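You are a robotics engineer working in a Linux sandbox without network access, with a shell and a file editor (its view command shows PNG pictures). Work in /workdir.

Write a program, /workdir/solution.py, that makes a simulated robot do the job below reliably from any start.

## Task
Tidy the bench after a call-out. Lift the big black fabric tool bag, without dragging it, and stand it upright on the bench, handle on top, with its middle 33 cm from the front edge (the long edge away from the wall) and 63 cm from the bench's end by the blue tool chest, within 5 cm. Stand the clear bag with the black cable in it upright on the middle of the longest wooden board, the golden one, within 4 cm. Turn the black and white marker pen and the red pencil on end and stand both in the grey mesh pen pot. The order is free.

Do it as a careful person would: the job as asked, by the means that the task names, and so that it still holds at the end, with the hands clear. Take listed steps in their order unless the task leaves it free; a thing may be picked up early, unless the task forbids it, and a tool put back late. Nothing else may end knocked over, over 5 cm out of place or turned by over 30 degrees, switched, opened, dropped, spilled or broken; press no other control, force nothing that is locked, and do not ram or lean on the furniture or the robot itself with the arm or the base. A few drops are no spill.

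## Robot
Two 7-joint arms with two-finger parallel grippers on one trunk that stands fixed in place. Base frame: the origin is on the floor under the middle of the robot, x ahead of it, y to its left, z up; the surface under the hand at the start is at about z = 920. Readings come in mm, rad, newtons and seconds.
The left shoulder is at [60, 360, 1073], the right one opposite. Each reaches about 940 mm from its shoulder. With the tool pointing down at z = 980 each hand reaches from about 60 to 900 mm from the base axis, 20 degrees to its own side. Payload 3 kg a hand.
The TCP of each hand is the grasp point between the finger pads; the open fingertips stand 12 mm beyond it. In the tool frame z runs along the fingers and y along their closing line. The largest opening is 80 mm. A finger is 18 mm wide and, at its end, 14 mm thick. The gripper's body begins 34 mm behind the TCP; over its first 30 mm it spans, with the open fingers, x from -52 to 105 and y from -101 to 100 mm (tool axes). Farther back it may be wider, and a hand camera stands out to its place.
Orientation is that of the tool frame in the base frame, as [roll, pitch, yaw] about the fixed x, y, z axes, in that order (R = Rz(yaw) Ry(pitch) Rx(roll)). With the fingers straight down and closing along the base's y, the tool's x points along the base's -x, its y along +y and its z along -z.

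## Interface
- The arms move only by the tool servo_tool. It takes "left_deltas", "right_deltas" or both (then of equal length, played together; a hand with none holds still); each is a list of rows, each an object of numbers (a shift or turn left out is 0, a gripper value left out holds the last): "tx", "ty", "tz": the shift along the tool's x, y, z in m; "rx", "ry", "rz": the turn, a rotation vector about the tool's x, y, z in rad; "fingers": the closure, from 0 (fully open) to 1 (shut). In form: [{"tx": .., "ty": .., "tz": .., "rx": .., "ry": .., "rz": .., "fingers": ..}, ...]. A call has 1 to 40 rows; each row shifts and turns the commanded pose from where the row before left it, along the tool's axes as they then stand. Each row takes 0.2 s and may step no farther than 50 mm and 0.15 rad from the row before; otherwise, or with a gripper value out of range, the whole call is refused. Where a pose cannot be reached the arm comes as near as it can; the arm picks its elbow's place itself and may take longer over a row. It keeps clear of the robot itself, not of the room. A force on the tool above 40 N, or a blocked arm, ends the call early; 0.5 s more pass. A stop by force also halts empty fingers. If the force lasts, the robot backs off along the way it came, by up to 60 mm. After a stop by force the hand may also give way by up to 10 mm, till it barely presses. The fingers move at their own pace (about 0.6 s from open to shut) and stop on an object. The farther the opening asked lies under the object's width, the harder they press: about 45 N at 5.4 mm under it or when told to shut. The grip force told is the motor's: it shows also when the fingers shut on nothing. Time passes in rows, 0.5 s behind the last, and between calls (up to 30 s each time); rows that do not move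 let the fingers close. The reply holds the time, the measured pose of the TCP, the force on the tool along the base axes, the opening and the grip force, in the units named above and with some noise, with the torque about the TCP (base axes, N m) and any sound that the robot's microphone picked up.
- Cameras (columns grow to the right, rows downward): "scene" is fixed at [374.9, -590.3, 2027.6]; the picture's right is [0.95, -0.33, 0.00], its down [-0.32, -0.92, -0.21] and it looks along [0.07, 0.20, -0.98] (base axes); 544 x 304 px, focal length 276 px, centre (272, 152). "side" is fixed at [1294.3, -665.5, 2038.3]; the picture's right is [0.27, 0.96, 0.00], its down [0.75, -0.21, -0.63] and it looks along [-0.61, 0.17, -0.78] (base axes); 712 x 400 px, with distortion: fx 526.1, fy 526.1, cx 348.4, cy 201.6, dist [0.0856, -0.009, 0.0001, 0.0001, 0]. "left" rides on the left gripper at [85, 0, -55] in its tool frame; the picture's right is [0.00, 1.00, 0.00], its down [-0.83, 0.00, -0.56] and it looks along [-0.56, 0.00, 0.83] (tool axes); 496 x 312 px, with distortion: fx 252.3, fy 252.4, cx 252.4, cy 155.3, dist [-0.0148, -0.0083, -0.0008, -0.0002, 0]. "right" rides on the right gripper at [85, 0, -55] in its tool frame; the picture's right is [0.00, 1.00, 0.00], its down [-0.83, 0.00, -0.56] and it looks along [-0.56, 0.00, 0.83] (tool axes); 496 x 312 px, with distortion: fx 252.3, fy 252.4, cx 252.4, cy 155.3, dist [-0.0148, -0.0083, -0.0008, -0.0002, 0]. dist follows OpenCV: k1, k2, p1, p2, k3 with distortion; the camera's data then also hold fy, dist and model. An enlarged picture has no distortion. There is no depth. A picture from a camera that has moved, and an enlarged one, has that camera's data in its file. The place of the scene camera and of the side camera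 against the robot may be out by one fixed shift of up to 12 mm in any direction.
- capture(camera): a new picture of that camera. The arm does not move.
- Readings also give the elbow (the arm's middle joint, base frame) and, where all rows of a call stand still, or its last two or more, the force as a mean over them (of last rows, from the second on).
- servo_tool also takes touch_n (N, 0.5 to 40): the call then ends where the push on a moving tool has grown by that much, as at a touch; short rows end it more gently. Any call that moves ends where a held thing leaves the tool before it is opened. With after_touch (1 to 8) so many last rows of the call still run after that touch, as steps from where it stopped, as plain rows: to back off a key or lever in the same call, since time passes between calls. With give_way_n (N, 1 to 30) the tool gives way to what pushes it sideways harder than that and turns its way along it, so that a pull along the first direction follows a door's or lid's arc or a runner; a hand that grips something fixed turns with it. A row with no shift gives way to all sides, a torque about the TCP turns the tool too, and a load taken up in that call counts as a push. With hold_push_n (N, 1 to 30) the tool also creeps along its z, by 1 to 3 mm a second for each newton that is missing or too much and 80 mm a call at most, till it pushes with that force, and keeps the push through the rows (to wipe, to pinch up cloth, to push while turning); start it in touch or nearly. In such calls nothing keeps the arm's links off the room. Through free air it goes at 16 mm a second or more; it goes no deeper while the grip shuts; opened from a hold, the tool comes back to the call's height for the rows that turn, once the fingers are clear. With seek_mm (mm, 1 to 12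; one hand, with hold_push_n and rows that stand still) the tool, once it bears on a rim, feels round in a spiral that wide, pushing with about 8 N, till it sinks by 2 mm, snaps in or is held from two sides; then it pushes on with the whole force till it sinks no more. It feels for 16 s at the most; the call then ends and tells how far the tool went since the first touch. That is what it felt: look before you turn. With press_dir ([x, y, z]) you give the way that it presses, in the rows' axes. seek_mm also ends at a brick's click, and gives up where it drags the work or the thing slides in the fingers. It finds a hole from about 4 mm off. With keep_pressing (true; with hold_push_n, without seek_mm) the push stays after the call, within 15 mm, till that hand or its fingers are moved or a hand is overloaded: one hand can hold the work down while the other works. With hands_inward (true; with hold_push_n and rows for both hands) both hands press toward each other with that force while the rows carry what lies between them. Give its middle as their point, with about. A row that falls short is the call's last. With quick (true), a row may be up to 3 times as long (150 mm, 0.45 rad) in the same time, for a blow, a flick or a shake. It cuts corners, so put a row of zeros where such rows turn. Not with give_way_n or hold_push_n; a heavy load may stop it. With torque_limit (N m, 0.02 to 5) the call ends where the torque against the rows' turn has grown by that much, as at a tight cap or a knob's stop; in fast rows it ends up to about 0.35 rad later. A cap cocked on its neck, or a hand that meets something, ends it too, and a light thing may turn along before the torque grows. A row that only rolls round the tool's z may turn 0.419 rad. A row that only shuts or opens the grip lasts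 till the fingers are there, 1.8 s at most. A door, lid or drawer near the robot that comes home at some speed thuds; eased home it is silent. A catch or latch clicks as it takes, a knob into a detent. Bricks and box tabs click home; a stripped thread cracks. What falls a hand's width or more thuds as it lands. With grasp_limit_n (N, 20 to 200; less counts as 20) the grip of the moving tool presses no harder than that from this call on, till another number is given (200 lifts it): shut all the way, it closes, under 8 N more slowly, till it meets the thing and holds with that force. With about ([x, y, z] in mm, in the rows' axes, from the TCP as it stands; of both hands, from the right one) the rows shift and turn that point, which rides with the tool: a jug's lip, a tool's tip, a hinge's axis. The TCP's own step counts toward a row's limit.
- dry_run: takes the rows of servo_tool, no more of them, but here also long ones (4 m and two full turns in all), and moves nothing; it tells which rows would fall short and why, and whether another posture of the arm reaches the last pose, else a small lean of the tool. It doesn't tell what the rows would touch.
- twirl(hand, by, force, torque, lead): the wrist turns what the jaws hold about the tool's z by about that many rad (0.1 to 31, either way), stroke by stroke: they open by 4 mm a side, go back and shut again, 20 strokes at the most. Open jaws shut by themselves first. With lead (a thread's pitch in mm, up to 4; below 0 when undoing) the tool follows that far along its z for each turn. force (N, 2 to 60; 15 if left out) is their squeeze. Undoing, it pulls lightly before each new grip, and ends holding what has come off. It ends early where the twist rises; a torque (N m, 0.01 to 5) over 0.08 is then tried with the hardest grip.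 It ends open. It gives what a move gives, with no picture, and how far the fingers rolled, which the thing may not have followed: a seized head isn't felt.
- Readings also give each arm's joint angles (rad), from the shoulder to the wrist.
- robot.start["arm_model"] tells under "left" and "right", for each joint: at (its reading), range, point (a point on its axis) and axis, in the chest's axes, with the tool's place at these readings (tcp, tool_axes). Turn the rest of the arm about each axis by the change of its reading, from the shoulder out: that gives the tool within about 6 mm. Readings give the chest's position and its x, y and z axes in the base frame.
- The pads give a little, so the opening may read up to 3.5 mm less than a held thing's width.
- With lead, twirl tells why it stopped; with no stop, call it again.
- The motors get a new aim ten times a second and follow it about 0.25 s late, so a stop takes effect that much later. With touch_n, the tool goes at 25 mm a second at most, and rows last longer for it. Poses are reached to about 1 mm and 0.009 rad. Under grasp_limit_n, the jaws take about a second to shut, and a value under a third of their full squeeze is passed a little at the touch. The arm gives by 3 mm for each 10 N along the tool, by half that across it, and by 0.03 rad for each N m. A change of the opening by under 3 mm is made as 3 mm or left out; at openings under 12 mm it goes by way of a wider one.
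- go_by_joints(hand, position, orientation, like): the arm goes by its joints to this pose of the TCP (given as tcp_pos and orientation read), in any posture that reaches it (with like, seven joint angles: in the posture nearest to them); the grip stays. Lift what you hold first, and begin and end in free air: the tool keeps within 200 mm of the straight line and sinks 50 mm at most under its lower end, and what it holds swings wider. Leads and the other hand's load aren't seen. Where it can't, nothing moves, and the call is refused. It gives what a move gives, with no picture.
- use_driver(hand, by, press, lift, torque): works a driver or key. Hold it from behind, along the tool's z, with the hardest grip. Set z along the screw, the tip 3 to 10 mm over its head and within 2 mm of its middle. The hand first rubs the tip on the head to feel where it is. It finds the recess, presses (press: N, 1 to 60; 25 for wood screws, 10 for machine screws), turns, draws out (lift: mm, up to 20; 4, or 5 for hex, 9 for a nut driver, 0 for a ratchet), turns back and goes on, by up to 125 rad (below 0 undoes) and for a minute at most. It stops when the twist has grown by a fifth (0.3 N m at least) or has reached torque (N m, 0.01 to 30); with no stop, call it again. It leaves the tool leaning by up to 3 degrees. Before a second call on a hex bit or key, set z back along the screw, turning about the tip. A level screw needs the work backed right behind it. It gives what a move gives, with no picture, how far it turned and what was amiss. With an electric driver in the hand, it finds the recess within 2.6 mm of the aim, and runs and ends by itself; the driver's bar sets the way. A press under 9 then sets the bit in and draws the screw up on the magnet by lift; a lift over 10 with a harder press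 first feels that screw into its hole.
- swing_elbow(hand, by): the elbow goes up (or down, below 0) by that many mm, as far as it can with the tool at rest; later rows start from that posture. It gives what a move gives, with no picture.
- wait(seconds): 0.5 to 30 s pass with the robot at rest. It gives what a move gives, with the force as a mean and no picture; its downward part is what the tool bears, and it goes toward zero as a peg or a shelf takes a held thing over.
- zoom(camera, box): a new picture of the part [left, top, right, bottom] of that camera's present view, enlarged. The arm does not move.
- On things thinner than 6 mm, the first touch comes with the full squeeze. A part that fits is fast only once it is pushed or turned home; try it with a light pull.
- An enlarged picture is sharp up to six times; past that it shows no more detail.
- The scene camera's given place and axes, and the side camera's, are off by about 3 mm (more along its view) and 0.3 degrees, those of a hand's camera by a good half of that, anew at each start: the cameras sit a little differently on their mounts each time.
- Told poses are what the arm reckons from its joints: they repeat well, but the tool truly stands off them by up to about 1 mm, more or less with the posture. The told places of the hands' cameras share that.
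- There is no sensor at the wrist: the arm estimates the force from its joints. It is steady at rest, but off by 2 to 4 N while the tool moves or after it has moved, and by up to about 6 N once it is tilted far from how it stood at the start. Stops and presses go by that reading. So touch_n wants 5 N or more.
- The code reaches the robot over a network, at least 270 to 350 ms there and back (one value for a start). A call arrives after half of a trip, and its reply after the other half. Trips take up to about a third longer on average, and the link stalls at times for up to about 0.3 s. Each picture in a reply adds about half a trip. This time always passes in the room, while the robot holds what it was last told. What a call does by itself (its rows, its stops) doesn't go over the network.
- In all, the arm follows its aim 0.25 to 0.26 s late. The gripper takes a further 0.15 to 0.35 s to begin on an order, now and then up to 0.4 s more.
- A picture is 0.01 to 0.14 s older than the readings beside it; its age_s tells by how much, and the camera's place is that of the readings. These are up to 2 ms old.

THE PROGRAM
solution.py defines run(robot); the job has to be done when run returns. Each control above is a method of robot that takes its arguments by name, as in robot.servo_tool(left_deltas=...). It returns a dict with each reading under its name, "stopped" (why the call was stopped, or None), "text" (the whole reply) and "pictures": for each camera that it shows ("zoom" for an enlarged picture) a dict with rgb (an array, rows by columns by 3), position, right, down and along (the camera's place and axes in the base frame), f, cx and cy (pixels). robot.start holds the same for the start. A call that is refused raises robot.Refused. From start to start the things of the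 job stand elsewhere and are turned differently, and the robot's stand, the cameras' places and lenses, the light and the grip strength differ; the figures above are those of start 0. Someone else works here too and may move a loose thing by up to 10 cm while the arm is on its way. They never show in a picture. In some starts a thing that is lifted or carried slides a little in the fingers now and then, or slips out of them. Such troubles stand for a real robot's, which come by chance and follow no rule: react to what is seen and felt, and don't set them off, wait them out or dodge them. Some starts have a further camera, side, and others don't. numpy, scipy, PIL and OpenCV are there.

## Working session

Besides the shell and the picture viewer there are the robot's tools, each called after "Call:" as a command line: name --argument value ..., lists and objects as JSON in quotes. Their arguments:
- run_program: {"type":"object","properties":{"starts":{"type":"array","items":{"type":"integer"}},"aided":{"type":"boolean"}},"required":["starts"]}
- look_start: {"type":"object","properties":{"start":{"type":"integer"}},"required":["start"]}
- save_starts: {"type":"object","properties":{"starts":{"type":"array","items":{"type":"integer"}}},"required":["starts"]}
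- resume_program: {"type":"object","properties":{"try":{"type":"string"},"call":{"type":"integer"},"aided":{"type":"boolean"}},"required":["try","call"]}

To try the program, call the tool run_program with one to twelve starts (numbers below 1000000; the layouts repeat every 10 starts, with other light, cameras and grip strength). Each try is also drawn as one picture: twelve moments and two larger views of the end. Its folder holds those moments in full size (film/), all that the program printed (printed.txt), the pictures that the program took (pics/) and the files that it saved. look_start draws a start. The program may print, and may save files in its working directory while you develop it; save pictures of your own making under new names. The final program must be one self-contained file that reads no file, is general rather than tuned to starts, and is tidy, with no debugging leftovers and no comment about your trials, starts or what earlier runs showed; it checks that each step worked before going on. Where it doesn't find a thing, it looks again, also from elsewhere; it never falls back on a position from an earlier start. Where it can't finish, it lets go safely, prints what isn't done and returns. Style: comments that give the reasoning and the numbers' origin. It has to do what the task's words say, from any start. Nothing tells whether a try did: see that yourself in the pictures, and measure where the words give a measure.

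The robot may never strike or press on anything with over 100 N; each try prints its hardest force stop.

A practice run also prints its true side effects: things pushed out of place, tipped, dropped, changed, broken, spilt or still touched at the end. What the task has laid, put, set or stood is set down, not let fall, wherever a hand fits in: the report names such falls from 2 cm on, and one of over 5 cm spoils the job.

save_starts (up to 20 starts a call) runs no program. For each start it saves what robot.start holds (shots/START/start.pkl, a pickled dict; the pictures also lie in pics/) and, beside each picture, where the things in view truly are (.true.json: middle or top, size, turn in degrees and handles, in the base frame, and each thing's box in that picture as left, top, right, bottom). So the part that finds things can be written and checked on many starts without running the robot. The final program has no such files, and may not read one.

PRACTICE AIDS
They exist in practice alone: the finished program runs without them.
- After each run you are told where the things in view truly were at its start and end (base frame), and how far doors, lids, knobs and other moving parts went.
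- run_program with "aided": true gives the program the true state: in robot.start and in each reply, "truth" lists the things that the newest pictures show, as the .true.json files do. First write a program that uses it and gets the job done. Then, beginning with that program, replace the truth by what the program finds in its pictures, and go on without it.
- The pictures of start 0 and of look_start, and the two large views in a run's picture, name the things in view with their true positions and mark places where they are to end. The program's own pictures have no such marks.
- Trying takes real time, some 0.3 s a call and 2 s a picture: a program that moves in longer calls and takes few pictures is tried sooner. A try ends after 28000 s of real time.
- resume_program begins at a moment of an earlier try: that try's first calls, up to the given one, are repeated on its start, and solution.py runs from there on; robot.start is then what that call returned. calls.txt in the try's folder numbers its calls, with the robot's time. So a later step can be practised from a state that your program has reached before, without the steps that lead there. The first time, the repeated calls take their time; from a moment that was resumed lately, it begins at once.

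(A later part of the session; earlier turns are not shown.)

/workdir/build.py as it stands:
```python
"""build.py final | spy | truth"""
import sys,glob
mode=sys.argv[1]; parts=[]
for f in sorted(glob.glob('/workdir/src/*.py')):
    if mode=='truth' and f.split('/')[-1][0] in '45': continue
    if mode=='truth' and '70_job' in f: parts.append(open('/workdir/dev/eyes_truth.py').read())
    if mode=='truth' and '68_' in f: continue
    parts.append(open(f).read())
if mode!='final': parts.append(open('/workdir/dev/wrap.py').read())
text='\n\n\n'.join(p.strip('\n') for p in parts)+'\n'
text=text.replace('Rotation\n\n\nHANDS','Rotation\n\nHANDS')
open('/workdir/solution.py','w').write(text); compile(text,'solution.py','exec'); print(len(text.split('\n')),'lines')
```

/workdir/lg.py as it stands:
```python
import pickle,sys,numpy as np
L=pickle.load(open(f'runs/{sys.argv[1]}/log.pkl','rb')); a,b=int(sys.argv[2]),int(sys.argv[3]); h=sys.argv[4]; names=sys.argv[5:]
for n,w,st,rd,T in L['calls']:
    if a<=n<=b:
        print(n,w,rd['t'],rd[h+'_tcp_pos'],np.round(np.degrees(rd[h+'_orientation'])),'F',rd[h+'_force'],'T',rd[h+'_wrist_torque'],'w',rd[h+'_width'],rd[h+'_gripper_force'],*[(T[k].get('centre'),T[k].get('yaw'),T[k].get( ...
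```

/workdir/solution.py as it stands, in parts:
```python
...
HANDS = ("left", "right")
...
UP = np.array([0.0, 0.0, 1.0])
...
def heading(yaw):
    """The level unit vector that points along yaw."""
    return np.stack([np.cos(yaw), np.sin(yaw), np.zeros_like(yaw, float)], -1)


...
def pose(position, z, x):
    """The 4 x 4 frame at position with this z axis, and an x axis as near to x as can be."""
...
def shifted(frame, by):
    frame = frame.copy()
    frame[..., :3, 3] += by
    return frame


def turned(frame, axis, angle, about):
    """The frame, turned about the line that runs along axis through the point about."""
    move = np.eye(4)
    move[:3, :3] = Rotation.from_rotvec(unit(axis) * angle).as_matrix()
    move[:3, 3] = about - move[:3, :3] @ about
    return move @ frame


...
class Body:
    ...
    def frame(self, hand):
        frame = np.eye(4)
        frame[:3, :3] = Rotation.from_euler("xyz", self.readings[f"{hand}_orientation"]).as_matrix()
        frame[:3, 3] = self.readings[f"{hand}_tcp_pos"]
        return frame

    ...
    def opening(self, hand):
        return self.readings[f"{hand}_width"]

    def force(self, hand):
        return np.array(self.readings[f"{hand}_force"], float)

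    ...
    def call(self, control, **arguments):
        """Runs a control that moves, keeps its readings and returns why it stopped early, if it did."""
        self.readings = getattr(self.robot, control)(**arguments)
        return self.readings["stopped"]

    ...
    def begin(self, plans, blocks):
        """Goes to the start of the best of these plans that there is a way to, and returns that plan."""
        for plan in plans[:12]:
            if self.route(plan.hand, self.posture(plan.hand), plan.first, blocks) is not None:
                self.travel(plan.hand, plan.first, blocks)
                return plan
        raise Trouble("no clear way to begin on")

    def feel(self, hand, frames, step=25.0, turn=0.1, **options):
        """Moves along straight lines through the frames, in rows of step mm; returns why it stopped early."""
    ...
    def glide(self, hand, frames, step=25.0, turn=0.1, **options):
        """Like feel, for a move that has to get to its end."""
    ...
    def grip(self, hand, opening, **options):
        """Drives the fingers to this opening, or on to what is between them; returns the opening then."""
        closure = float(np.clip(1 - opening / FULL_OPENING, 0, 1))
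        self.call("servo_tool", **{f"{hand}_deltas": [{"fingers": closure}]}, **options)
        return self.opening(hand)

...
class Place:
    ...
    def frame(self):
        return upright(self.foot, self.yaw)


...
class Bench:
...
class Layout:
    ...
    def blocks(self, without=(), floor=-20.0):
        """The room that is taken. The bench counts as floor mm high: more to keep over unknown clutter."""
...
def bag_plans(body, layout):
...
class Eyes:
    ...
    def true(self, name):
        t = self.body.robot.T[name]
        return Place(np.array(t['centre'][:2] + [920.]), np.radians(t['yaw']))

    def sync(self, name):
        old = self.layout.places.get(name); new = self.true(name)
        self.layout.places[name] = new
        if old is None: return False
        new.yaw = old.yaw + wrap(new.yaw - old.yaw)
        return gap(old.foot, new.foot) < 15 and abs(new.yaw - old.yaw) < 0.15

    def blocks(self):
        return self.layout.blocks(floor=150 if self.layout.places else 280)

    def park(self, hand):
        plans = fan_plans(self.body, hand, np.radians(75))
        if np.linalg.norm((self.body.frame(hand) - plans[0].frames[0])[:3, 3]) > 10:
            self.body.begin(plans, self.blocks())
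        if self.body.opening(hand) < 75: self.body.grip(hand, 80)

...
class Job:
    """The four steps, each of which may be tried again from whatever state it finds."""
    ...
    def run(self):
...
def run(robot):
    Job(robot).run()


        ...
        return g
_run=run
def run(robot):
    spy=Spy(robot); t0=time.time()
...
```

```bash
cd /workdir; python lg.py 007_start0 36 45 right bag | cut -c1-220; echo; python lg.py 007_start11 36 45 left bag| cut -c1-220; echo;  python lg.py 007_start2 38 47 left bag| cut -c1-220; grep -n "" runs/003_start0/printed.txt | cut -c1-200 | head -60; python lv.py 007_start0,007_start11,007_start5 3 620 0.5 "bag gripped" "bag over"
```

```text
36 servo_tool 59.6 [533.7, -318.1, 1188.4] [162.  -0. -93.] F [1.2, -0.2, 0.9] T [0.05, 0.19, 0.12] w 42.0 0.0 ([466.0, -315.0, 1042.0], -93.0, 0, [920.0, 1165.0]) 
37 servo_tool 62.1 [525.1, -318.1, 1160.8] [162.   0. -93.] F [0.3, -2.2, 0.6] T [0.29, 0.11, 0.01] w 42.0 0.0 ([466.0, -315.0, 1042.0], -93.0, 0, [920.0, 1165.0]) 
38 servo_tool 63.8 [528.1, -318.7, 1161.1] [163.   0. -93.] F [9.4, -1.1, 0.5] T [0.15, -0.06, -0.09] w 12.3 45.7 ([468.0, -315.0, 1044.0], -93.0, 1, [920.0, 1168.0]) 
39 wait 64.9 [529.5, -318.6, 1160.9] [163.   0. -93.] F [7.9, -1.2, 2.2] T [0.37, -0.26, 0.07] w 10.8 45.2 ([480.0, -316.0, 1050.0], -93.0, 3, [920.0, 1179.0]) STOP
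40 capture right 64.9 [529.5, -318.6, 1160.9] [163.   0. -93.] F [7.9, -1.2, 2.2] T [0.37, -0.26, 0.07] w 10.8 45.2 ([488.0, -317.0, 1051.0], -93.0, 5, [918.0, 1184.0]) 
41 servo_tool 67.7 [530.4, -319.2, 1156.0] [163.   0. -93.] F [7.3, -2.0, -3.1] T [0.37, 0.03, 0.0] w 0.0 34.3 ([488.0, -317.0, 1051.0], -93.0, 5, [917.0, 1184.0]) STOP
42 capture left 67.7 [530.4, -319.2, 1156.0] [163.   0. -93.] F [7.3, -2.0, -3.1] T [0.37, 0.03, 0.0] w 0.0 34.3 ([488.0, -317.0, 1051.0], -93.0, 5, [917.0, 1184.0]) 
43 capture right 67.7 [530.4, -319.2, 1156.0] [163.   0. -93.] F [7.3, -2.0, -3.1] T [0.37, 0.03, 0.0] w 0.0 34.3 ([488.0, -317.0, 1051.0], -93.0, 5, [917.0, 1184.0]) 
44 servo_tool 70.9 [530.4, -318.9, 1156.4] [163.   0. -93.] F [-2.2, -2.0, 0.5] T [0.13, -0.12, -0.2] w 79.8 0.0 ([503.0, -319.0, 1042.0], -93.0, 0, [920.0, 1165.0]) 
45 servo_tool 72.7 [528.0, -319.4, 1256.8] [163.   0. -93.] F [-1.8, -2.1, 0.6] T [0.3, -0.22, -0.04] w 79.8 0.0 ([502.0, -319.0, 1042.0], -93.0, 0, [920.0, 1165.0]) 

36 servo_tool 57.5 [565.7, 344.3, 1189.1] [-162.    0.   87.] F [-0.8, 0.4, 0.7] T [-0.21, -0.13, 0.13] w 42.0 0.1 ([497.0, 347.0, 1042.0], -93.0, 0, [920.0, 1165.0]) 
37 servo_tool 59.9 [555.7, 343.3, 1160.4] [-162.    0.   87.] F [-0.6, -0.5, 0.5] T [-0.07, -0.18, 0.15] w 42.0 0.1 ([497.0, 347.0, 1042.0], -93.0, 0, [920.0, 1165.0]) 
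38 servo_tool 62.1 [558.4, 343.2, 1160.4] [-162.    0.   87.] F [3.6, 0.8, -3.9] T [-0.15, -0.27, 0.09] w 12.9 40.2 ([498.0, 347.0, 1043.0], -93.0, 0, [920.0, 1166.0]) 
39 wait 63.9 [558.9, 341.0, 1155.0] [-160.   -0.   87.] F [5.0, -0.3, -26.9] T [-0.29, -0.06, 0.16] w 0.0 30.9 ([518.0, 343.0, 1048.0], -93.0, 5, [915.0, 1181.0]) STOP
40 capture left 63.9 [558.9, 341.0, 1155.0] [-160.   -0.   87.] F [5.0, -0.3, -26.9] T [-0.29, -0.06, 0.16] w 0.0 30.9 ([518.0, 343.0, 1050.0], -93.0, 5, [916.0, 1183.0]) 
41 servo_tool 65.7 [560.0, 341.2, 1156.5] [-162.   -0.   87.] F [6.4, -0.3, -3.1] T [-0.18, -0.12, 0.09] w 0.0 30.1 ([518.0, 343.0, 1051.0], -93.0, 5, [917.0, 1184.0]) STOP
42 capture left 65.7 [560.0, 341.2, 1156.5] [-162.   -0.   87.] F [6.4, -0.3, -3.1] T [-0.18, -0.12, 0.09] w 0.0 30.1 ([518.0, 343.0, 1051.0], -93.0, 5, [917.0, 1184.0]) 
43 capture right 65.7 [560.0, 341.2, 1156.5] [-162.   -0.   87.] F [6.4, -0.3, -3.1] T [-0.18, -0.12, 0.09] w 0.0 30.1 ([518.0, 343.0, 1051.0], -93.0, 5, [917.0, 1184.0]) 
44 servo_tool 68.8 [559.7, 341.3, 1156.3] [-162.   -0.   87.] F [-1.6, -0.5, -0.1] T [-0.09, -0.25, 0.06] w 80.1 0.1 ([529.0, 342.0, 1042.0], -93.0, 0, [920.0, 1165.0]) 
45 servo_tool 70.6 [557.9, 341.1, 1257.8] [-162.   -0.   87.] F [-0.5, 0.1, 0.5] T [-0.23, -0.22, 0.09] w 80.1 0.0 ([529.0, 342.0, 1042.0], -93.0, 0, [920.0, 1165.0]) 

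38 capture left 59.1 [532.0, 532.3, 1159.1] [-162.    0.  135.] F [6.3, 5.5, 0.6] T [-0.27, 0.0, 0.09] w 13.7 32.5 ([489.0, 490.0, 1042.0], -45.0, 0, [919.0, 1165.0]) 
39 servo_tool 64.0 [471.1, 471.4, 1229.7] [-180.   -0.  135.] F [-0.2, 1.0, -23.9] T [0.0, 0.03, 0.0] w 10.9 31.9 ([459.0, 459.0, 1100.0], -45.0, 19, [942.0, 1257.0]) 
40 wait 65.4 [471.3, 471.5, 1229.7] [-180.   -0.  135.] F [0.3, 1.2, -24.5] T [-0.04, -0.03, 0.02] w 10.9 31.9 ([459.0, 459.0, 1100.0], -45.0, 19, [942.0, 1257.0]) 
41 servo_tool 69.7 [398.1, 627.0, 1229.7] [-180.    0.  135.] F [0.1, 0.2, -24.3] T [0.04, -0.07, 0.04] w 10.9 31.9 ([386.0, 614.0, 1100.0], -45.0, 19, [941.0, 1258.0]) 
42 wait 71.2 [398.5, 627.5, 1229.9] [-180.    0.  135.] F [0.7, 0.3, -24.0] T [0.01, -0.04, 0.01] w 10.9 31.9 ([386.0, 615.0, 1100.0], -45.0, 19, [942.0, 1258.0]) 
43 capture left 71.2 [398.5, 627.5, 1229.9] [-180.    0.  135.] F [0.7, 0.3, -24.0] T [0.01, -0.04, 0.01] w 10.9 31.9 ([386.0, 615.0, 1100.0], -45.0, 19, [942.0, 1258.0]) 
44 servo_tool 77.8 [450.0, 678.7, 1166.7] [-164.   -0.  135.] F [-1.1, -0.8, -20.5] T [-0.01, 0.19, 0.03] w 12.1 31.7 ([423.0, 652.0, 1051.0], -45.0, 9, [909.0, 1192.0]) STOP
45 capture left 77.8 [450.0, 678.7, 1166.7] [-164.   -0.  135.] F [-1.1, -0.8, -20.5] T [-0.01, 0.19, 0.03] w 12.1 31.7 ([424.0, 652.0, 1050.0], -45.0, 10, [907.0, 1193.0]) 
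46 capture right 77.8 [450.0, 678.7, 1166.7] [-164.   -0.  135.] F [-1.1, -0.8, -20.5] T [-0.01, 0.19, 0.03] w 12.1 31.7 ([425.0, 654.0, 1052.0], -45.0, 11, [907.0, 1196.0]) 
47 servo_tool 81.5 [453.1, 680.6, 1171.1] [-164.   -0.  135.] F [7.3, 7.1, -0.1] T [-0.09, -0.2, 0.05] w 80.0 0.9 ([443.0, 670.0, 1050.0], -45.0, 5, [917.0, 1184.0]) 
1:move left [ 300  500 1400] err [ 0.2 -0.6 -0.3] rot 0.0 F [-1.1, -0.3, 1.5] T [0.07, -0.15, -0.04] w 80.0 t 4.4 []
2:move right [ 357. -434. 1351.] err [0.1 0.5 0.7] rot 0.001 F [-0.4, -2.0, -0.3] T [0.23, -0.07, 0.05] w 80.0 t 5.7 []
3:joints right [ 534. -352. 1276.] [0.  0.2 0.2] None [-1.428, -0.813, 1.03, 1.812, 0.389, 1.635, 1.117] 9.0
4:joints right [ 426. -377. 1276.] [-0.7 -0.3 -0.5] None [-0.956, -0.949, 0.628, 2.218, 0.307, 1.482, 0.646] 11.5
5:joints right [ 333. -457. 1276.] [-0.5 -0.2 -0.1] None [-0.485, -1.031, 0.106, 2.449, 0.035, 1.4, 0.192] 14.0
6:joints right [ 362. -598. 1223.] [-0.3  0.   0.5] None [-0.162, -0.794, -0.431, 2.398, -0.159, 1.213, -0.482] 16.6
7:joints right [ 379. -674. 1223.] [0.3 0.4 0.3] None [0.255, -0.731, -0.85, 2.143, -0.274, 1.339, -0.922] 18.9
8:joints right [ 448. -747. 1223.] [ 0.3 -0.2  0. ] None [-0.651, 0.028, -0.248, 1.644, 0.3, 1.592, -1.962] 22.2
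9:joints right [ 475. -627. 1289.] [ 0.2  0.5 -0.4] None [-0.846, -0.119, 0.312, 1.625, -0.117, 1.726, -1.002] 25.2
10:refused it found no way there; nothing moved
11:joints right [ 489. -505. 1371.] [0.3 0.  0.5] None [-0.67, -0.11, 0.253, 1.381, 0.152, 2.002, 0.752] 29.8
12:joints right [ 522. -318. 1277.] [-0.1  0.1  0.1] None [-1.173, -0.565, 0.908, 1.819, 0.443, 1.688, 1.33] 32.5
13:move right [ 522. -318. 1187.] err [ 0.1  0.  -0.2] rot 0.009 F [-1.0, -0.8, 2.2] T [0.19, -0.13, 0.16] w 40.0 t 34.6 []
14:move right [ 522. -318. 1155.] err [ 0.2 -0.4 -0.4] rot 0.005 F [1.2, -1.3, 0.7] T [0.22, 0.06, 0.23] w 40.0 t 37.4 []
15:grip 1.0 11.1 45.5 [6.8, -1.9, 0.8] 39.7
16:    packed tool bag ([466.0, -314.0, 1043.0], -93.0, 0, [920.0, 1166.0])
17:move right [ 522. -318. 1167.] err [-2.5 -0.5 -7.5] rot 0.008 F [-3.5, -0.5, -19.1] T [-0.02, -0.3, -0.02] w 10.7 t 42.5 []
18:    packed tool bag ([465.0, -315.0, 1046.0], -93.0, 2, [919.0, 1172.0])
19:move right [ 522. -318. 1179.] err [1.2 0.  7.2] rot 0.008 F [-0.4, -1.1, -25.2] T [0.27, -0.27, 0.14] w 10.3 t 45.0 []
20:    packed tool bag ([493.0, -316.0, 1062.0], -93.0, 14, [913.0, 1212.0])
21:move right [ 522. -318. 1191.] err [0.2 0.6 0.1] rot 0.006 F [-1.5, -0.3, -23.8] T [0.03, -0.28, 0.01] w 10.3 t 47.1 []
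22:    packed tool bag ([496.0, -317.0, 1066.0], -93.0, 16, [912.0, 1220.0])
23:move right [ 522. -318. 1203.] err [-0.2 -0.9 -0.6] rot 0.006 F [-1.6, -1.1, -24.2] T [0.25, -0.33, 0.17] w 10.5 t 49.3 []
24:    packed tool bag ([500.0, -318.0, 1076.0], -93.0, 18, [919.0, 1233.0])
25:move right [ 522. -318. 1215.] err [-0.   0.2  0.5] rot 0.005 F [0.1, -1.1, -23.8] T [0.11, -0.13, -0.02] w 10.5 t 51.5 []
26:    packed tool bag ([500.0, -317.0, 1089.0], -93.0, 18, [933.0, 1245.0])
27:move right [ 522. -318. 1227.] err [-0.4  0.   0.1] rot 0.009 F [-1.0, -1.1, -25.2] T [0.21, -0.26, 0.0] w 10.5 t 53.7 []
28:    packed tool bag ([500.0, -317.0, 1100.0], -93.0, 18, [945.0, 1256.0])
29:move right [ 522. -318. 1239.] err [-0.   0.2 -0.1] rot 0.007 F [0.1, -0.9, -25.3] T [0.11, -0.24, 0.0] w 10.5 t 55.8 []
30:    packed tool bag ([501.0, -318.0, 1113.0], -93.0, 18, [955.0, 1270.0])
31:move right [ 522. -318. 1251.] err [0.1 0.  0.4] rot 0.004 F [-0.3, -0.9, -24.7] T [0.31, -0.07, 0.09] w 10.5 t 58.3 []
32:    packed tool bag ([501.0, -317.0, 1124.0], -93.0, 18, [967.0, 1282.0])
33:[0.1, -1.5, -25.5] [0.16, -0.16, 0.11] 10.5 45.1
34:    packed tool bag ([502.0, -317.0, 1124.0], -93.0, 18, [967.0, 1282.0])
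```

View /workdir/v/a.png

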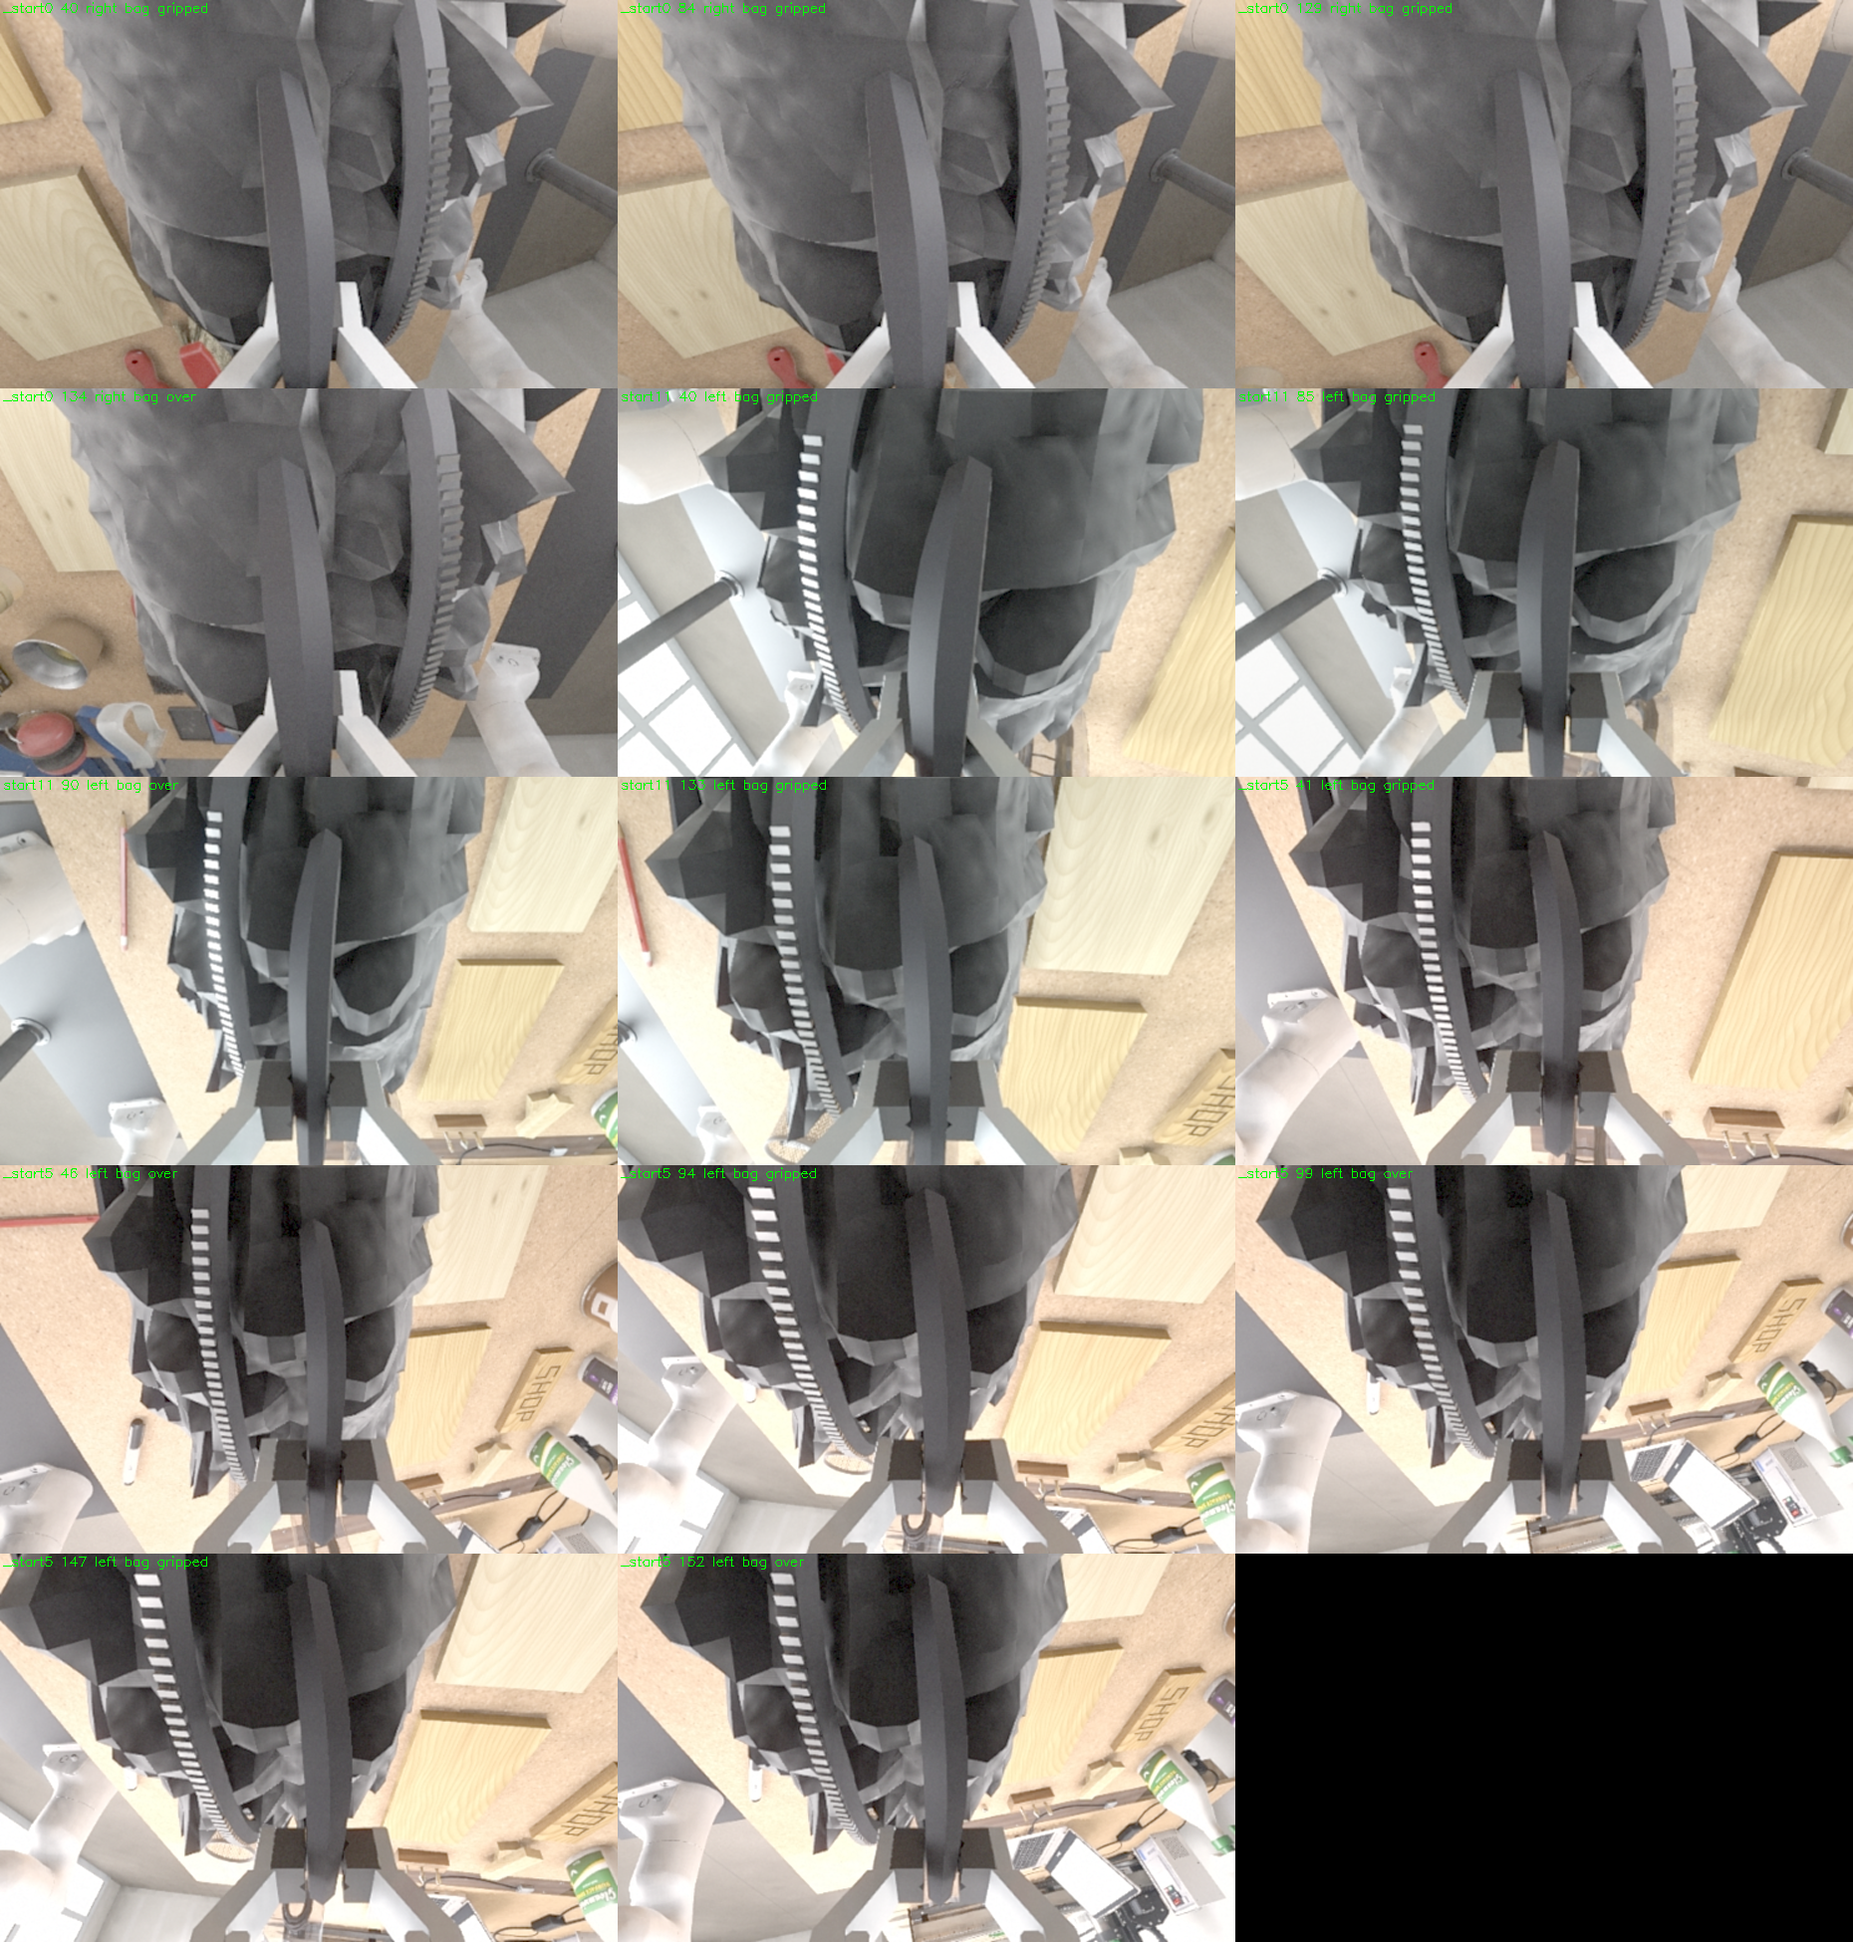

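```bash
cd /workdir; cat > exp.py <<'EOF'
"""exp.py file : builds solution.py from the truth build with Job.run replaced by the experiment in file"""
import sys,subprocess
subprocess.run(['python','build.py',sys.argv[2] if len(sys.argv)>2 else 'truth'])
s=open('solution.py').read()
s=s.replace("_run=run\n",open(sys.argv[1]).read()+"\n_run=experiment\n"); open('solution.py','w').write(s); compile(s,'s','exec')
EOF
cat > dev/x1.py <<'EOF'
def setup(robot):
    job=Job(robot); e=job.eyes
    for hand in sorted(HANDS, key=lambda h: -abs(job.body.frame(h)[1, 3])): e.park(hand)
    robot.capture(camera='scene')
    b = robot.T['bench wing top']; a = np.radians(b['yaw'] + 90); ex = heading(a); ey = np.cross(UP, ex)
    job.layout.bench = Bench(np.array(b['top']) - 485 * ex + 630 * ey, ex, -ey)
    for n in ('bag', 'pouch', 'board', 'pot', 'marker', 'pencil'): e.sync(n)
    return job
def experiment(robot):
    job=setup(robot); body=job.body; L=job.layout
    plan=body.begin(bag_plans(body,L),L.blocks(floor=150)); h=plan.hand; side=np.sign(plan.detail[1][0,0])
    def at(y,z,roll,x=0):
        g=pose([x,y,z],-UP,np.array([side,0,0.])); return job.eyes.true('bag').frame@turned(g,[1,0,0],-np.radians(roll),np.array([x,y,z]))
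    def rep(tag):
        body.call('wait',seconds=0.6); B=job.eyes.true('bag').frame; t=np.linalg.inv(B)@body.frame(h)
        print(tag,'tcp',t[:3,3].round(1),'F',(B[:3,:3].T@body.force(h)).round(1),'w',body.opening(h),robot.T['bag']['centre'],robot.T['bag']['tilt']); return t
    body.grip(h,40)
    for roll,z in [(0,253),(0,250),(0,246),(0,242),(0,238),(0,234),(0,230),(0,226),(-15,236),(9,236),(18,236),(27,236),(36,236),(18,246),(18,228)]:
        y0=58+(z-238)*np.tan(np.radians(roll)); c=at(y0,z,roll)
        body.glide(h,[shifted(c,-30*c[:3,2])]); 
        if body.feel(h,[c],step=4,touch_n=6): rep('blocked %d %d'%(roll,z)); body.glide(h,[shifted(c,-30*c[:3,2])]); continue
        out=c[:3,1]*np.sign(c[:3,1]@job.eyes.true('bag').frame[:3,1]); res=[]
        for sg in (1,-1):
            body.glide(h,[shifted(c,sg*7*out)])
            st=body.feel(h,[shifted(c,sg*26*out)],step=0.6,touch_n=5)
            body.call('wait',seconds=0.6); d=(body.frame(h)-c)[:3,3]@out
            res.append((round(d-sg*body.opening(h)/2,1),round(body.force(h)@out,1),bool(st)))
            body.glide(h,[c])
        print('roll',roll,'z',z,'y0',round(y0,1),'inner/outer face',res,robot.T['bag']['centre'])
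        body.glide(h,[shifted(c,-30*c[:3,2])])
    body.grip(h,0)
    for roll,y,x in [(0,58,0),(0,74,0),(0,42,0),(18,60,0),(0,58,25),(0,58,-25),(0,58,45),(0,10,0),(0,28,0),(0,90,0)]:
        c=at(y,268,roll,x); body.glide(h,[c]); body.feel(h,[shifted(c,(70 if y in(28,90,10) else 30)*c[:3,2])],step=0.8,touch_n=5); rep('top %d %d %d'%(roll,y,x)); body.glide(h,[c])
EOF
python exp.py dev/x1.py
```

```text
1019 lines
```

Call:
run_program --starts '[0]' --aided true

```text
start 0: the program ran to its end; ended at 453 s after 216 calls; force stops 0; side effects: none; picture: runs/008_start0/film.png
truly, at the start (base frame, mm): packed tool bag middle [466.0, -315.0, 1042.0], turned -93.0 degrees; bench wing top top [670.0, -170.0, 920.0], turned -90.0 degrees; bagged cable middle [534.0, -598.0, 1020.0], turned -64.0 degrees; oak sign board middle [740.0, -480.0, 929.0], turned -90.0 degrees; marker pen middle [249.0, -724.0, 929.0], turned 84.0 degrees; pen pot middle [493.0, -765.0, 969.0], turned -49.0 degrees; pencil middle [267.0, -497.0, 924.0], turned -64.0 degrees; sponge middle [525.0, 65.0, 936.0]; bench brush middle [635.0, 90.0, 959.0], turned -88.0 degrees; rubber stamp middle [500.0, 175.0, 959.0], turned -78.0 degrees
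truly, at the end (base frame, mm): packed tool bag middle [468.0, -315.0, 1042.0], turned -93.0 degrees; bench wing top top [670.0, -170.0, 920.0], turned -90.0 degrees; bagged cable middle [534.0, -598.0, 1020.0], turned -64.0 degrees; oak sign board middle [740.0, -480.0, 929.0], turned -90.0 degrees; marker pen middle [249.0, -724.0, 929.0], turned 84.0 degrees; pen pot middle [493.0, -765.0, 969.0], turned -49.0 degrees; pencil middle [267.0, -497.0, 924.0], turned -64.0 degrees; maple plaque middle [740.0, -170.0, 929.0], turned -90.0 degrees; bench brush middle [635.0, 90.0, 959.0], turned -88.0 degrees
ked; the
roll 18 z 228 y0 54.8 inner/outer face [(np.float64(-5.1), np.float64(0.3), True), (np.float64(8.3), np.float64(2.0), True)] [467.0, -315.0, 1042.0]
  ! call 175 servo_tool stopped: stopped in row 22 (right hand): the force on the tool changed by as much as was asked; the
top 0 58 0 tcp [-2.000e-01  5.820e+01  2.541e+02] F [0.4 0.1 0.3] w 0.0 [467.0, -315.0, 1042.0] 0
  ! call 179 servo_tool stopped: stopped in row 21 (right hand): the force on the tool changed by as much as was asked; the
top 0 74 0 tcp [2.000e-01 7.410e+01 2.538e+02] F [1.1 0.5 1.4] w 0.0 [467.0, -315.0, 1042.0] 0
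  ! call 183 servo_tool stopped: stopped in row 22 (right hand): the force on the tool changed by as much as was asked; the
top 0 42 0 tcp [-2.00e-01  4.21e+01  2.53e+02] F [ 0.6 -1.2  0.1] w 0.0 [467.0, -315.0, 1042.0] 0
  ! call 187 servo_tool stopped: stopped in row 20 (right hand): the force on the tool changed by as much as was asked; the
top 18 60 0 tcp [-2.000e-01  5.470e+01  2.563e+02] F [1.1 0.8 1.4] w 0.0 [468.0, -315.0, 1042.0] 0
  ! call 191 servo_tool stopped: stopped in row 22 (right hand): the force on the tool changed by as much as was asked; the
top 0 58 25 tcp [ 25.   57.8 253.8] F [ 0.8 -0.5  1. ] w 0.0 [468.0, -315.0, 1042.0] 0
  ! call 195 servo_tool stopped: stopped in row 23 (right hand): the force on the tool changed by as much as was asked; the
top 0 58 -25 tcp [-25.3  58.1 254.2] F [ 0.3 -1.9 -0.1] w 0.0 [468.0, -315.0, 1042.0] 0
  ! call 199 servo_tool stopped: stopped in row 24 (right hand): the force on the tool changed by as much as was asked; the
top 0 58 45 tcp [ 44.5  57.5 253.8] F [ 0.9 -0.8  1.5] w 0.0 [468.0, -315.0, 1042.0] 0
  ! call 204 servo_tool stopped: stopped in row 12 (right hand): the force on the tool changed by as much as was asked; the
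top 0 10 0 tcp [ -0.    9.8 231. ] F [ 1.2 -0.5  0.4] w 0.0 [468.0, -315.0, 1042.0] 0
  ! call 209 servo_tool stopped: stopped in row 17 (right hand): the force on the tool changed by as much as was asked; the
top 0 28 0 tcp [-2.000e-01  2.910e+01  2.256e+02] F [0.8 0.7 1.1] w 0.0 [468.0, -315.0, 1042.0] 0
  ! call 214 servo_tool stopped: stopped in row 34 (right hand): the force on the tool changed by as much as was asked; the
top 0 90 0 tcp [  0.3  89.7 211.9] F [ 0.5 -0.6 -0.5] w 0.0 [468.0, -315.0, 1042.0] 0
END bag off 152 tilt 0 | pouch off 237 tilt 0 [920.0, 1120.0] | marker off 247 tilt 0 z [920.0, 938.0] | pencil off 351 tilt 0 z [920.0, 928.0] | calls 216 pics 5 t 452.8 real 306
```

```bash
cd /workdir; grep -v '! call' runs/008_start0/printed.txt | sed 's/np.float64//g' | cut -c1-200
```

```text
roll 0 z 253 y0 58.0 inner/outer face [((3.0), (0.0), True), ((-5.2), (-1.1), True)] [467.0, -315.0, 1042.0]
roll 0 z 250 y0 58.0 inner/outer face [((-4.9), (-2.5), True), ((-4.0), (-1.0), True)] [466.0, -315.0, 1042.0]
roll 0 z 246 y0 58.0 inner/outer face [((-6.8), (-1.3), True), ((7.1), (1.6), True)] [466.0, -315.0, 1042.0]
roll 0 z 242 y0 58.0 inner/outer face [((-7.0), (-1.8), True), ((6.9), (0.8), True)] [466.0, -315.0, 1042.0]
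roll 0 z 238 y0 58.0 inner/outer face [((-7.2), (-2.1), True), ((7.1), (0.9), True)] [466.0, -315.0, 1042.0]
roll 0 z 234 y0 58.0 inner/outer face [((-7.0), (-1.2), True), ((7.2), (1.4), True)] [466.0, -315.0, 1042.0]
roll 0 z 230 y0 58.0 inner/outer face [((-6.9), (-3.5), True), ((7.3), (3.0), True)] [466.0, -315.0, 1042.0]
roll 0 z 226 y0 58.0 inner/outer face [((-6.2), (-1.5), True), ((6.3), (-0.2), True)] [467.0, -315.0, 1042.0]
roll -15 z 236 y0 58.5 inner/outer face [((-7.8), (-3.8), True), ((7.1), (1.0), True)] [468.0, -315.0, 1042.0]
roll 9 z 236 y0 57.7 inner/outer face [((-6.0), (-0.8), True), ((7.6), (1.0), True)] [468.0, -315.0, 1042.0]
roll 18 z 236 y0 57.4 inner/outer face [((-3.9), (-2.6), True), ((7.5), (2.0), True)] [467.0, -315.0, 1042.0]
roll 27 z 236 y0 57.0 inner/outer face [((-3.2), (-2.1), True), ((9.0), (1.9), True)] [467.0, -315.0, 1042.0]
roll 36 z 236 y0 56.5 inner/outer face [((-8.3), (-0.4), True), ((9.5), (2.3), True)] [467.0, -315.0, 1042.0]
roll 18 z 246 y0 60.6 inner/outer face [((-3.7), (-1.2), True), ((8.4), (2.4), True)] [467.0, -315.0, 1042.0]
roll 18 z 228 y0 54.8 inner/outer face [((-5.1), (0.3), True), ((8.3), (2.0), True)] [467.0, -315.0, 1042.0]
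top 0 58 0 tcp [-2.000e-01  5.820e+01  2.541e+02] F [0.4 0.1 0.3] w 0.0 [467.0, -315.0, 1042.0] 0
top 0 74 0 tcp [2.000e-01 7.410e+01 2.538e+02] F [1.1 0.5 1.4] w 0.0 [467.0, -315.0, 1042.0] 0
top 0 42 0 tcp [-2.00e-01  4.21e+01  2.53e+02] F [ 0.6 -1.2  0.1] w 0.0 [467.0, -315.0, 1042.0] 0
top 18 60 0 tcp [-2.000e-01  5.470e+01  2.563e+02] F [1.1 0.8 1.4] w 0.0 [468.0, -315.0, 1042.0] 0
top 0 58 25 tcp [ 25.   57.8 253.8] F [ 0.8 -0.5  1. ] w 0.0 [468.0, -315.0, 1042.0] 0
top 0 58 -25 tcp [-25.3  58.1 254.2] F [ 0.3 -1.9 -0.1] w 0.0 [468.0, -315.0, 1042.0] 0
top 0 58 45 tcp [ 44.5  57.5 253.8] F [ 0.9 -0.8  1.5] w 0.0 [468.0, -315.0, 1042.0] 0
top 0 10 0 tcp [ -0.    9.8 231. ] F [ 1.2 -0.5  0.4] w 0.0 [468.0, -315.0, 1042.0] 0
top 0 28 0 tcp [-2.000e-01  2.910e+01  2.256e+02] F [0.8 0.7 1.1] w 0.0 [468.0, -315.0, 1042.0] 0
top 0 90 0 tcp [  0.3  89.7 211.9] F [ 0.5 -0.6 -0.5] w 0.0 [468.0, -315.0, 1042.0] 0
END bag off 152 tilt 0 | pouch off 237 tilt 0 [920.0, 1120.0] | marker off 247 tilt 0 z [920.0, 938.0] | pencil off 351 tilt 0 z [920.0, 928.0] | calls 216 pics 5 t 452.8 real 306
```

```bash
cd /workdir; python - <<'EOF'
s=open('dev/x1.py').read()
open('dev/x0.py','w').write(s[:s.index('def experiment')])
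open('dev/x2.py','w').write(s[:s.index("    body.grip(h,40)")]+'''
    def st():
        B=job.eyes.true('bag').frame; t=np.linalg.inv(B)@body.frame(h)
        return f"w {body.opening(h)} g {body.readings[h+'_gripper_force']} F {(B[:3,:3].T@body.force(h)).round(0)} d {(np.array(robot.T['bag']['centre'])-c0)} {robot.T['bag']['tilt']} tcp {(B[:3,:3].T@(body.frame(h)-c)[:3,3]).round(1)[1:]}"
    body.grip(h,40)
    for lim,roll,z,y in [(l,r,z,58) for l in (200,22) for r in (0,-10,18) for z in (232,236,240)]+[(200,0,236,y) for y in (54,56,60,62)]:
        c=at(y,z,roll); c0=np.array(robot.T['bag']['centre'])
        body.glide(h,[shifted(c,-30*c[:3,2]),c],step=10)
        body.grip(h,0,grasp_limit_n=lim); a=st()
        body.call('wait',seconds=2); b=st()
        body.grip(h,40)
        print(lim,roll,z,y,'|',a,'|',b,'| open',np.array(robot.T['bag']['centre'])-c0)
        if body.feel(h,[shifted(c,-30*c[:3,2])],step=5,touch_n=8):
            c=at(58,226,0); body.feel(h,[c]); body.grip(h,50); body.feel(h,[at(58,270,0)],touch_n=8); body.grip(h,40)
''')
EOF
python exp.py dev/x2.py
```

```text
1019 lines
```

Call:
run_program --starts '[0]' --aided true

```text
start 0: the program ran to its end; ended at 110 s after 52 calls; force stops 1, the hardest at 40 N; side effects: tool bag is still touched; picture: runs/009_start0/film.png
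truly, at the start (base frame, mm): packed tool bag middle [466.0, -315.0, 1042.0], turned -93.0 degrees; bench wing top top [670.0, -170.0, 920.0], turned -90.0 degrees; bagged cable middle [534.0, -598.0, 1020.0], turned -64.0 degrees; oak sign board middle [740.0, -480.0, 929.0], turned -90.0 degrees; marker pen middle [249.0, -724.0, 929.0], turned 84.0 degrees; pen pot middle [493.0, -765.0, 969.0], turned -49.0 degrees; pencil middle [267.0, -497.0, 924.0], turned -64.0 degrees; sponge middle [525.0, 65.0, 936.0]; bench brush middle [635.0, 90.0, 959.0], turned -88.0 degrees; rubber stamp middle [500.0, 175.0, 959.0], turned -78.0 degrees
truly, at the end (base frame, mm): packed tool bag middle [594.0, -325.0, 1052.0], turned -93.0 degrees; bench wing top top [670.0, -170.0, 920.0], turned -90.0 degrees; bagged cable middle [534.0, -598.0, 1020.0], turned -64.0 degrees; oak sign board middle [743.0, -481.0, 929.0], turned -91.0 degrees; marker pen middle [249.0, -724.0, 929.0], turned 84.0 degrees; pen pot middle [493.0, -765.0, 969.0], turned -49.0 degrees; pencil middle [267.0, -497.0, 924.0], turned -64.0 degrees; maple plaque middle [751.0, -168.0, 929.0], turned -88.0 degrees; bench brush middle [635.0, 90.0, 959.0], turned -88.0 degrees; oil bottle cap middle [920.0, -30.0, 1083.0], turned -90.0 degrees; lid middle [1030.0, -290.0, 1039.0], turned -90.0 degrees; engraved shop sign middle [960.0, -490.0, 929.0], turned -93.0 degrees
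. -2.] 2 tcp [-2.1 -0.9] | open [8. 0. 0.]
  ~ call 36 servo_tool: bag moved [ 4. -1.  3.] to [493.0, -316.0, 1042.0] yaw -93.0->-93.0 tilt 0 hand dist 125 t=76.3
200 -10 240 58 | w 11.5 g 45.0 F [  1. -10.  -0.] d [ 3. -1. -3.] 2 tcp [-2.3 -1.7] | w 10.5 g 45.1 F [  0. -10.   0.] d [ 5.  0. -3.] 2 tcp [-2.4 -2. ] | open [ 9. -1.  0.]
200 18 232 58 | w 12.4 g 45.1 F [ 1. 11.  3.] d [2. 0. 1.] 1 tcp [ 2.6 -0.2] | w 13.0 g 45.1 F [ 1.  3. -0.] d [3. 0. 1.] 0 tcp [2.8 1. ] | open [3. 0. 0.]
  ~ call 45 wait: bag moved [17. -1.  6.] to [514.0, -317.0, 1049.0] yaw -93.0->-93.0 tilt 3 hand dist 111 t=96.2
  ! call 45 wait stopped: stopped (right hand): the force on the tool passed its limit at 40 N (the readings are fro
  ~ call 46 servo_tool: bag moved [ 9. -1. -7.] to [523.0, -318.0, 1042.0] yaw -93.0->-93.0 tilt 0 hand dist 113 t=98.3
200 18 236 58 | w 12.3 g 45.4 F [ 2. 11.  1.] d [1. 0. 1.] 1 tcp [2.6 0.3] | w 0.0 g 35.4 F [0. 7. 1.] d [18. -1.  7.] 3 tcp [ 1.7 -4.1] | open [27. -2.  0.]
  ! call 47 servo_tool stopped: stopped in row 2 (right hand): the force on the tool changed by as much as was asked; the 
  ~ call 48 servo_tool: bag moved [33. -3. -6.] to [558.0, -322.0, 1037.0] yaw -93.0->-93.0 tilt 8 hand dist 108 t=101.3
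  ~ call 48 servo_tool: maple plaque moved [11.  2.  0.] to [751.0, -168.0, 929.0] yaw -90.0->-88.0 tilt 0 hand dist 316 t=101.3
  ~ call 49 servo_tool: bag moved [13. -1. 11.] to [571.0, -323.0, 1048.0] yaw -93.0->-93.0 tilt 8 hand dist 103 t=103.0
  ! call 50 servo_tool stopped: stopped in row 1 (right hand): the force on the tool changed by as much as was asked; the 
  ~ call 52 servo_tool: bag moved [18. -2.  1.] to [594.0, -325.0, 1052.0] yaw -94.0->-93.0 tilt 6 hand dist 112 t=109.3
  ! call 52 servo_tool stopped: stopped in row 4 (right hand): the held thing left the tool; the commanded pose is now the
Traceback (most recent call last):
  File "solution.py", line 1041, in run
    try: _run(spy)
         ~~~~^^^^^
  File "solution.py", line 1030, in experiment
    body.glide(h,[shifted(c,-30*c[:3,2]),c],step=10)
    ~~~~~~~~~~^^^^^^^^^^^^^^^^^^^^^^^^^^^^^^^^^^^^^^
  File "solution.py", line 420, in glide
    raise Trouble(stopped)
<run_path>.Trouble: stopped in row 4 (right hand): the held thing left the tool; the commanded pose is now the measured one

END bag off 174 tilt 6 | pouch off 240 tilt 0 [920.0, 1120.0] | marker off 247 tilt 0 z [920.0, 938.0] | pencil off 351 tilt 0 z [920.0, 928.0] | calls 52 pics 5 t 109.3 real 56
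```

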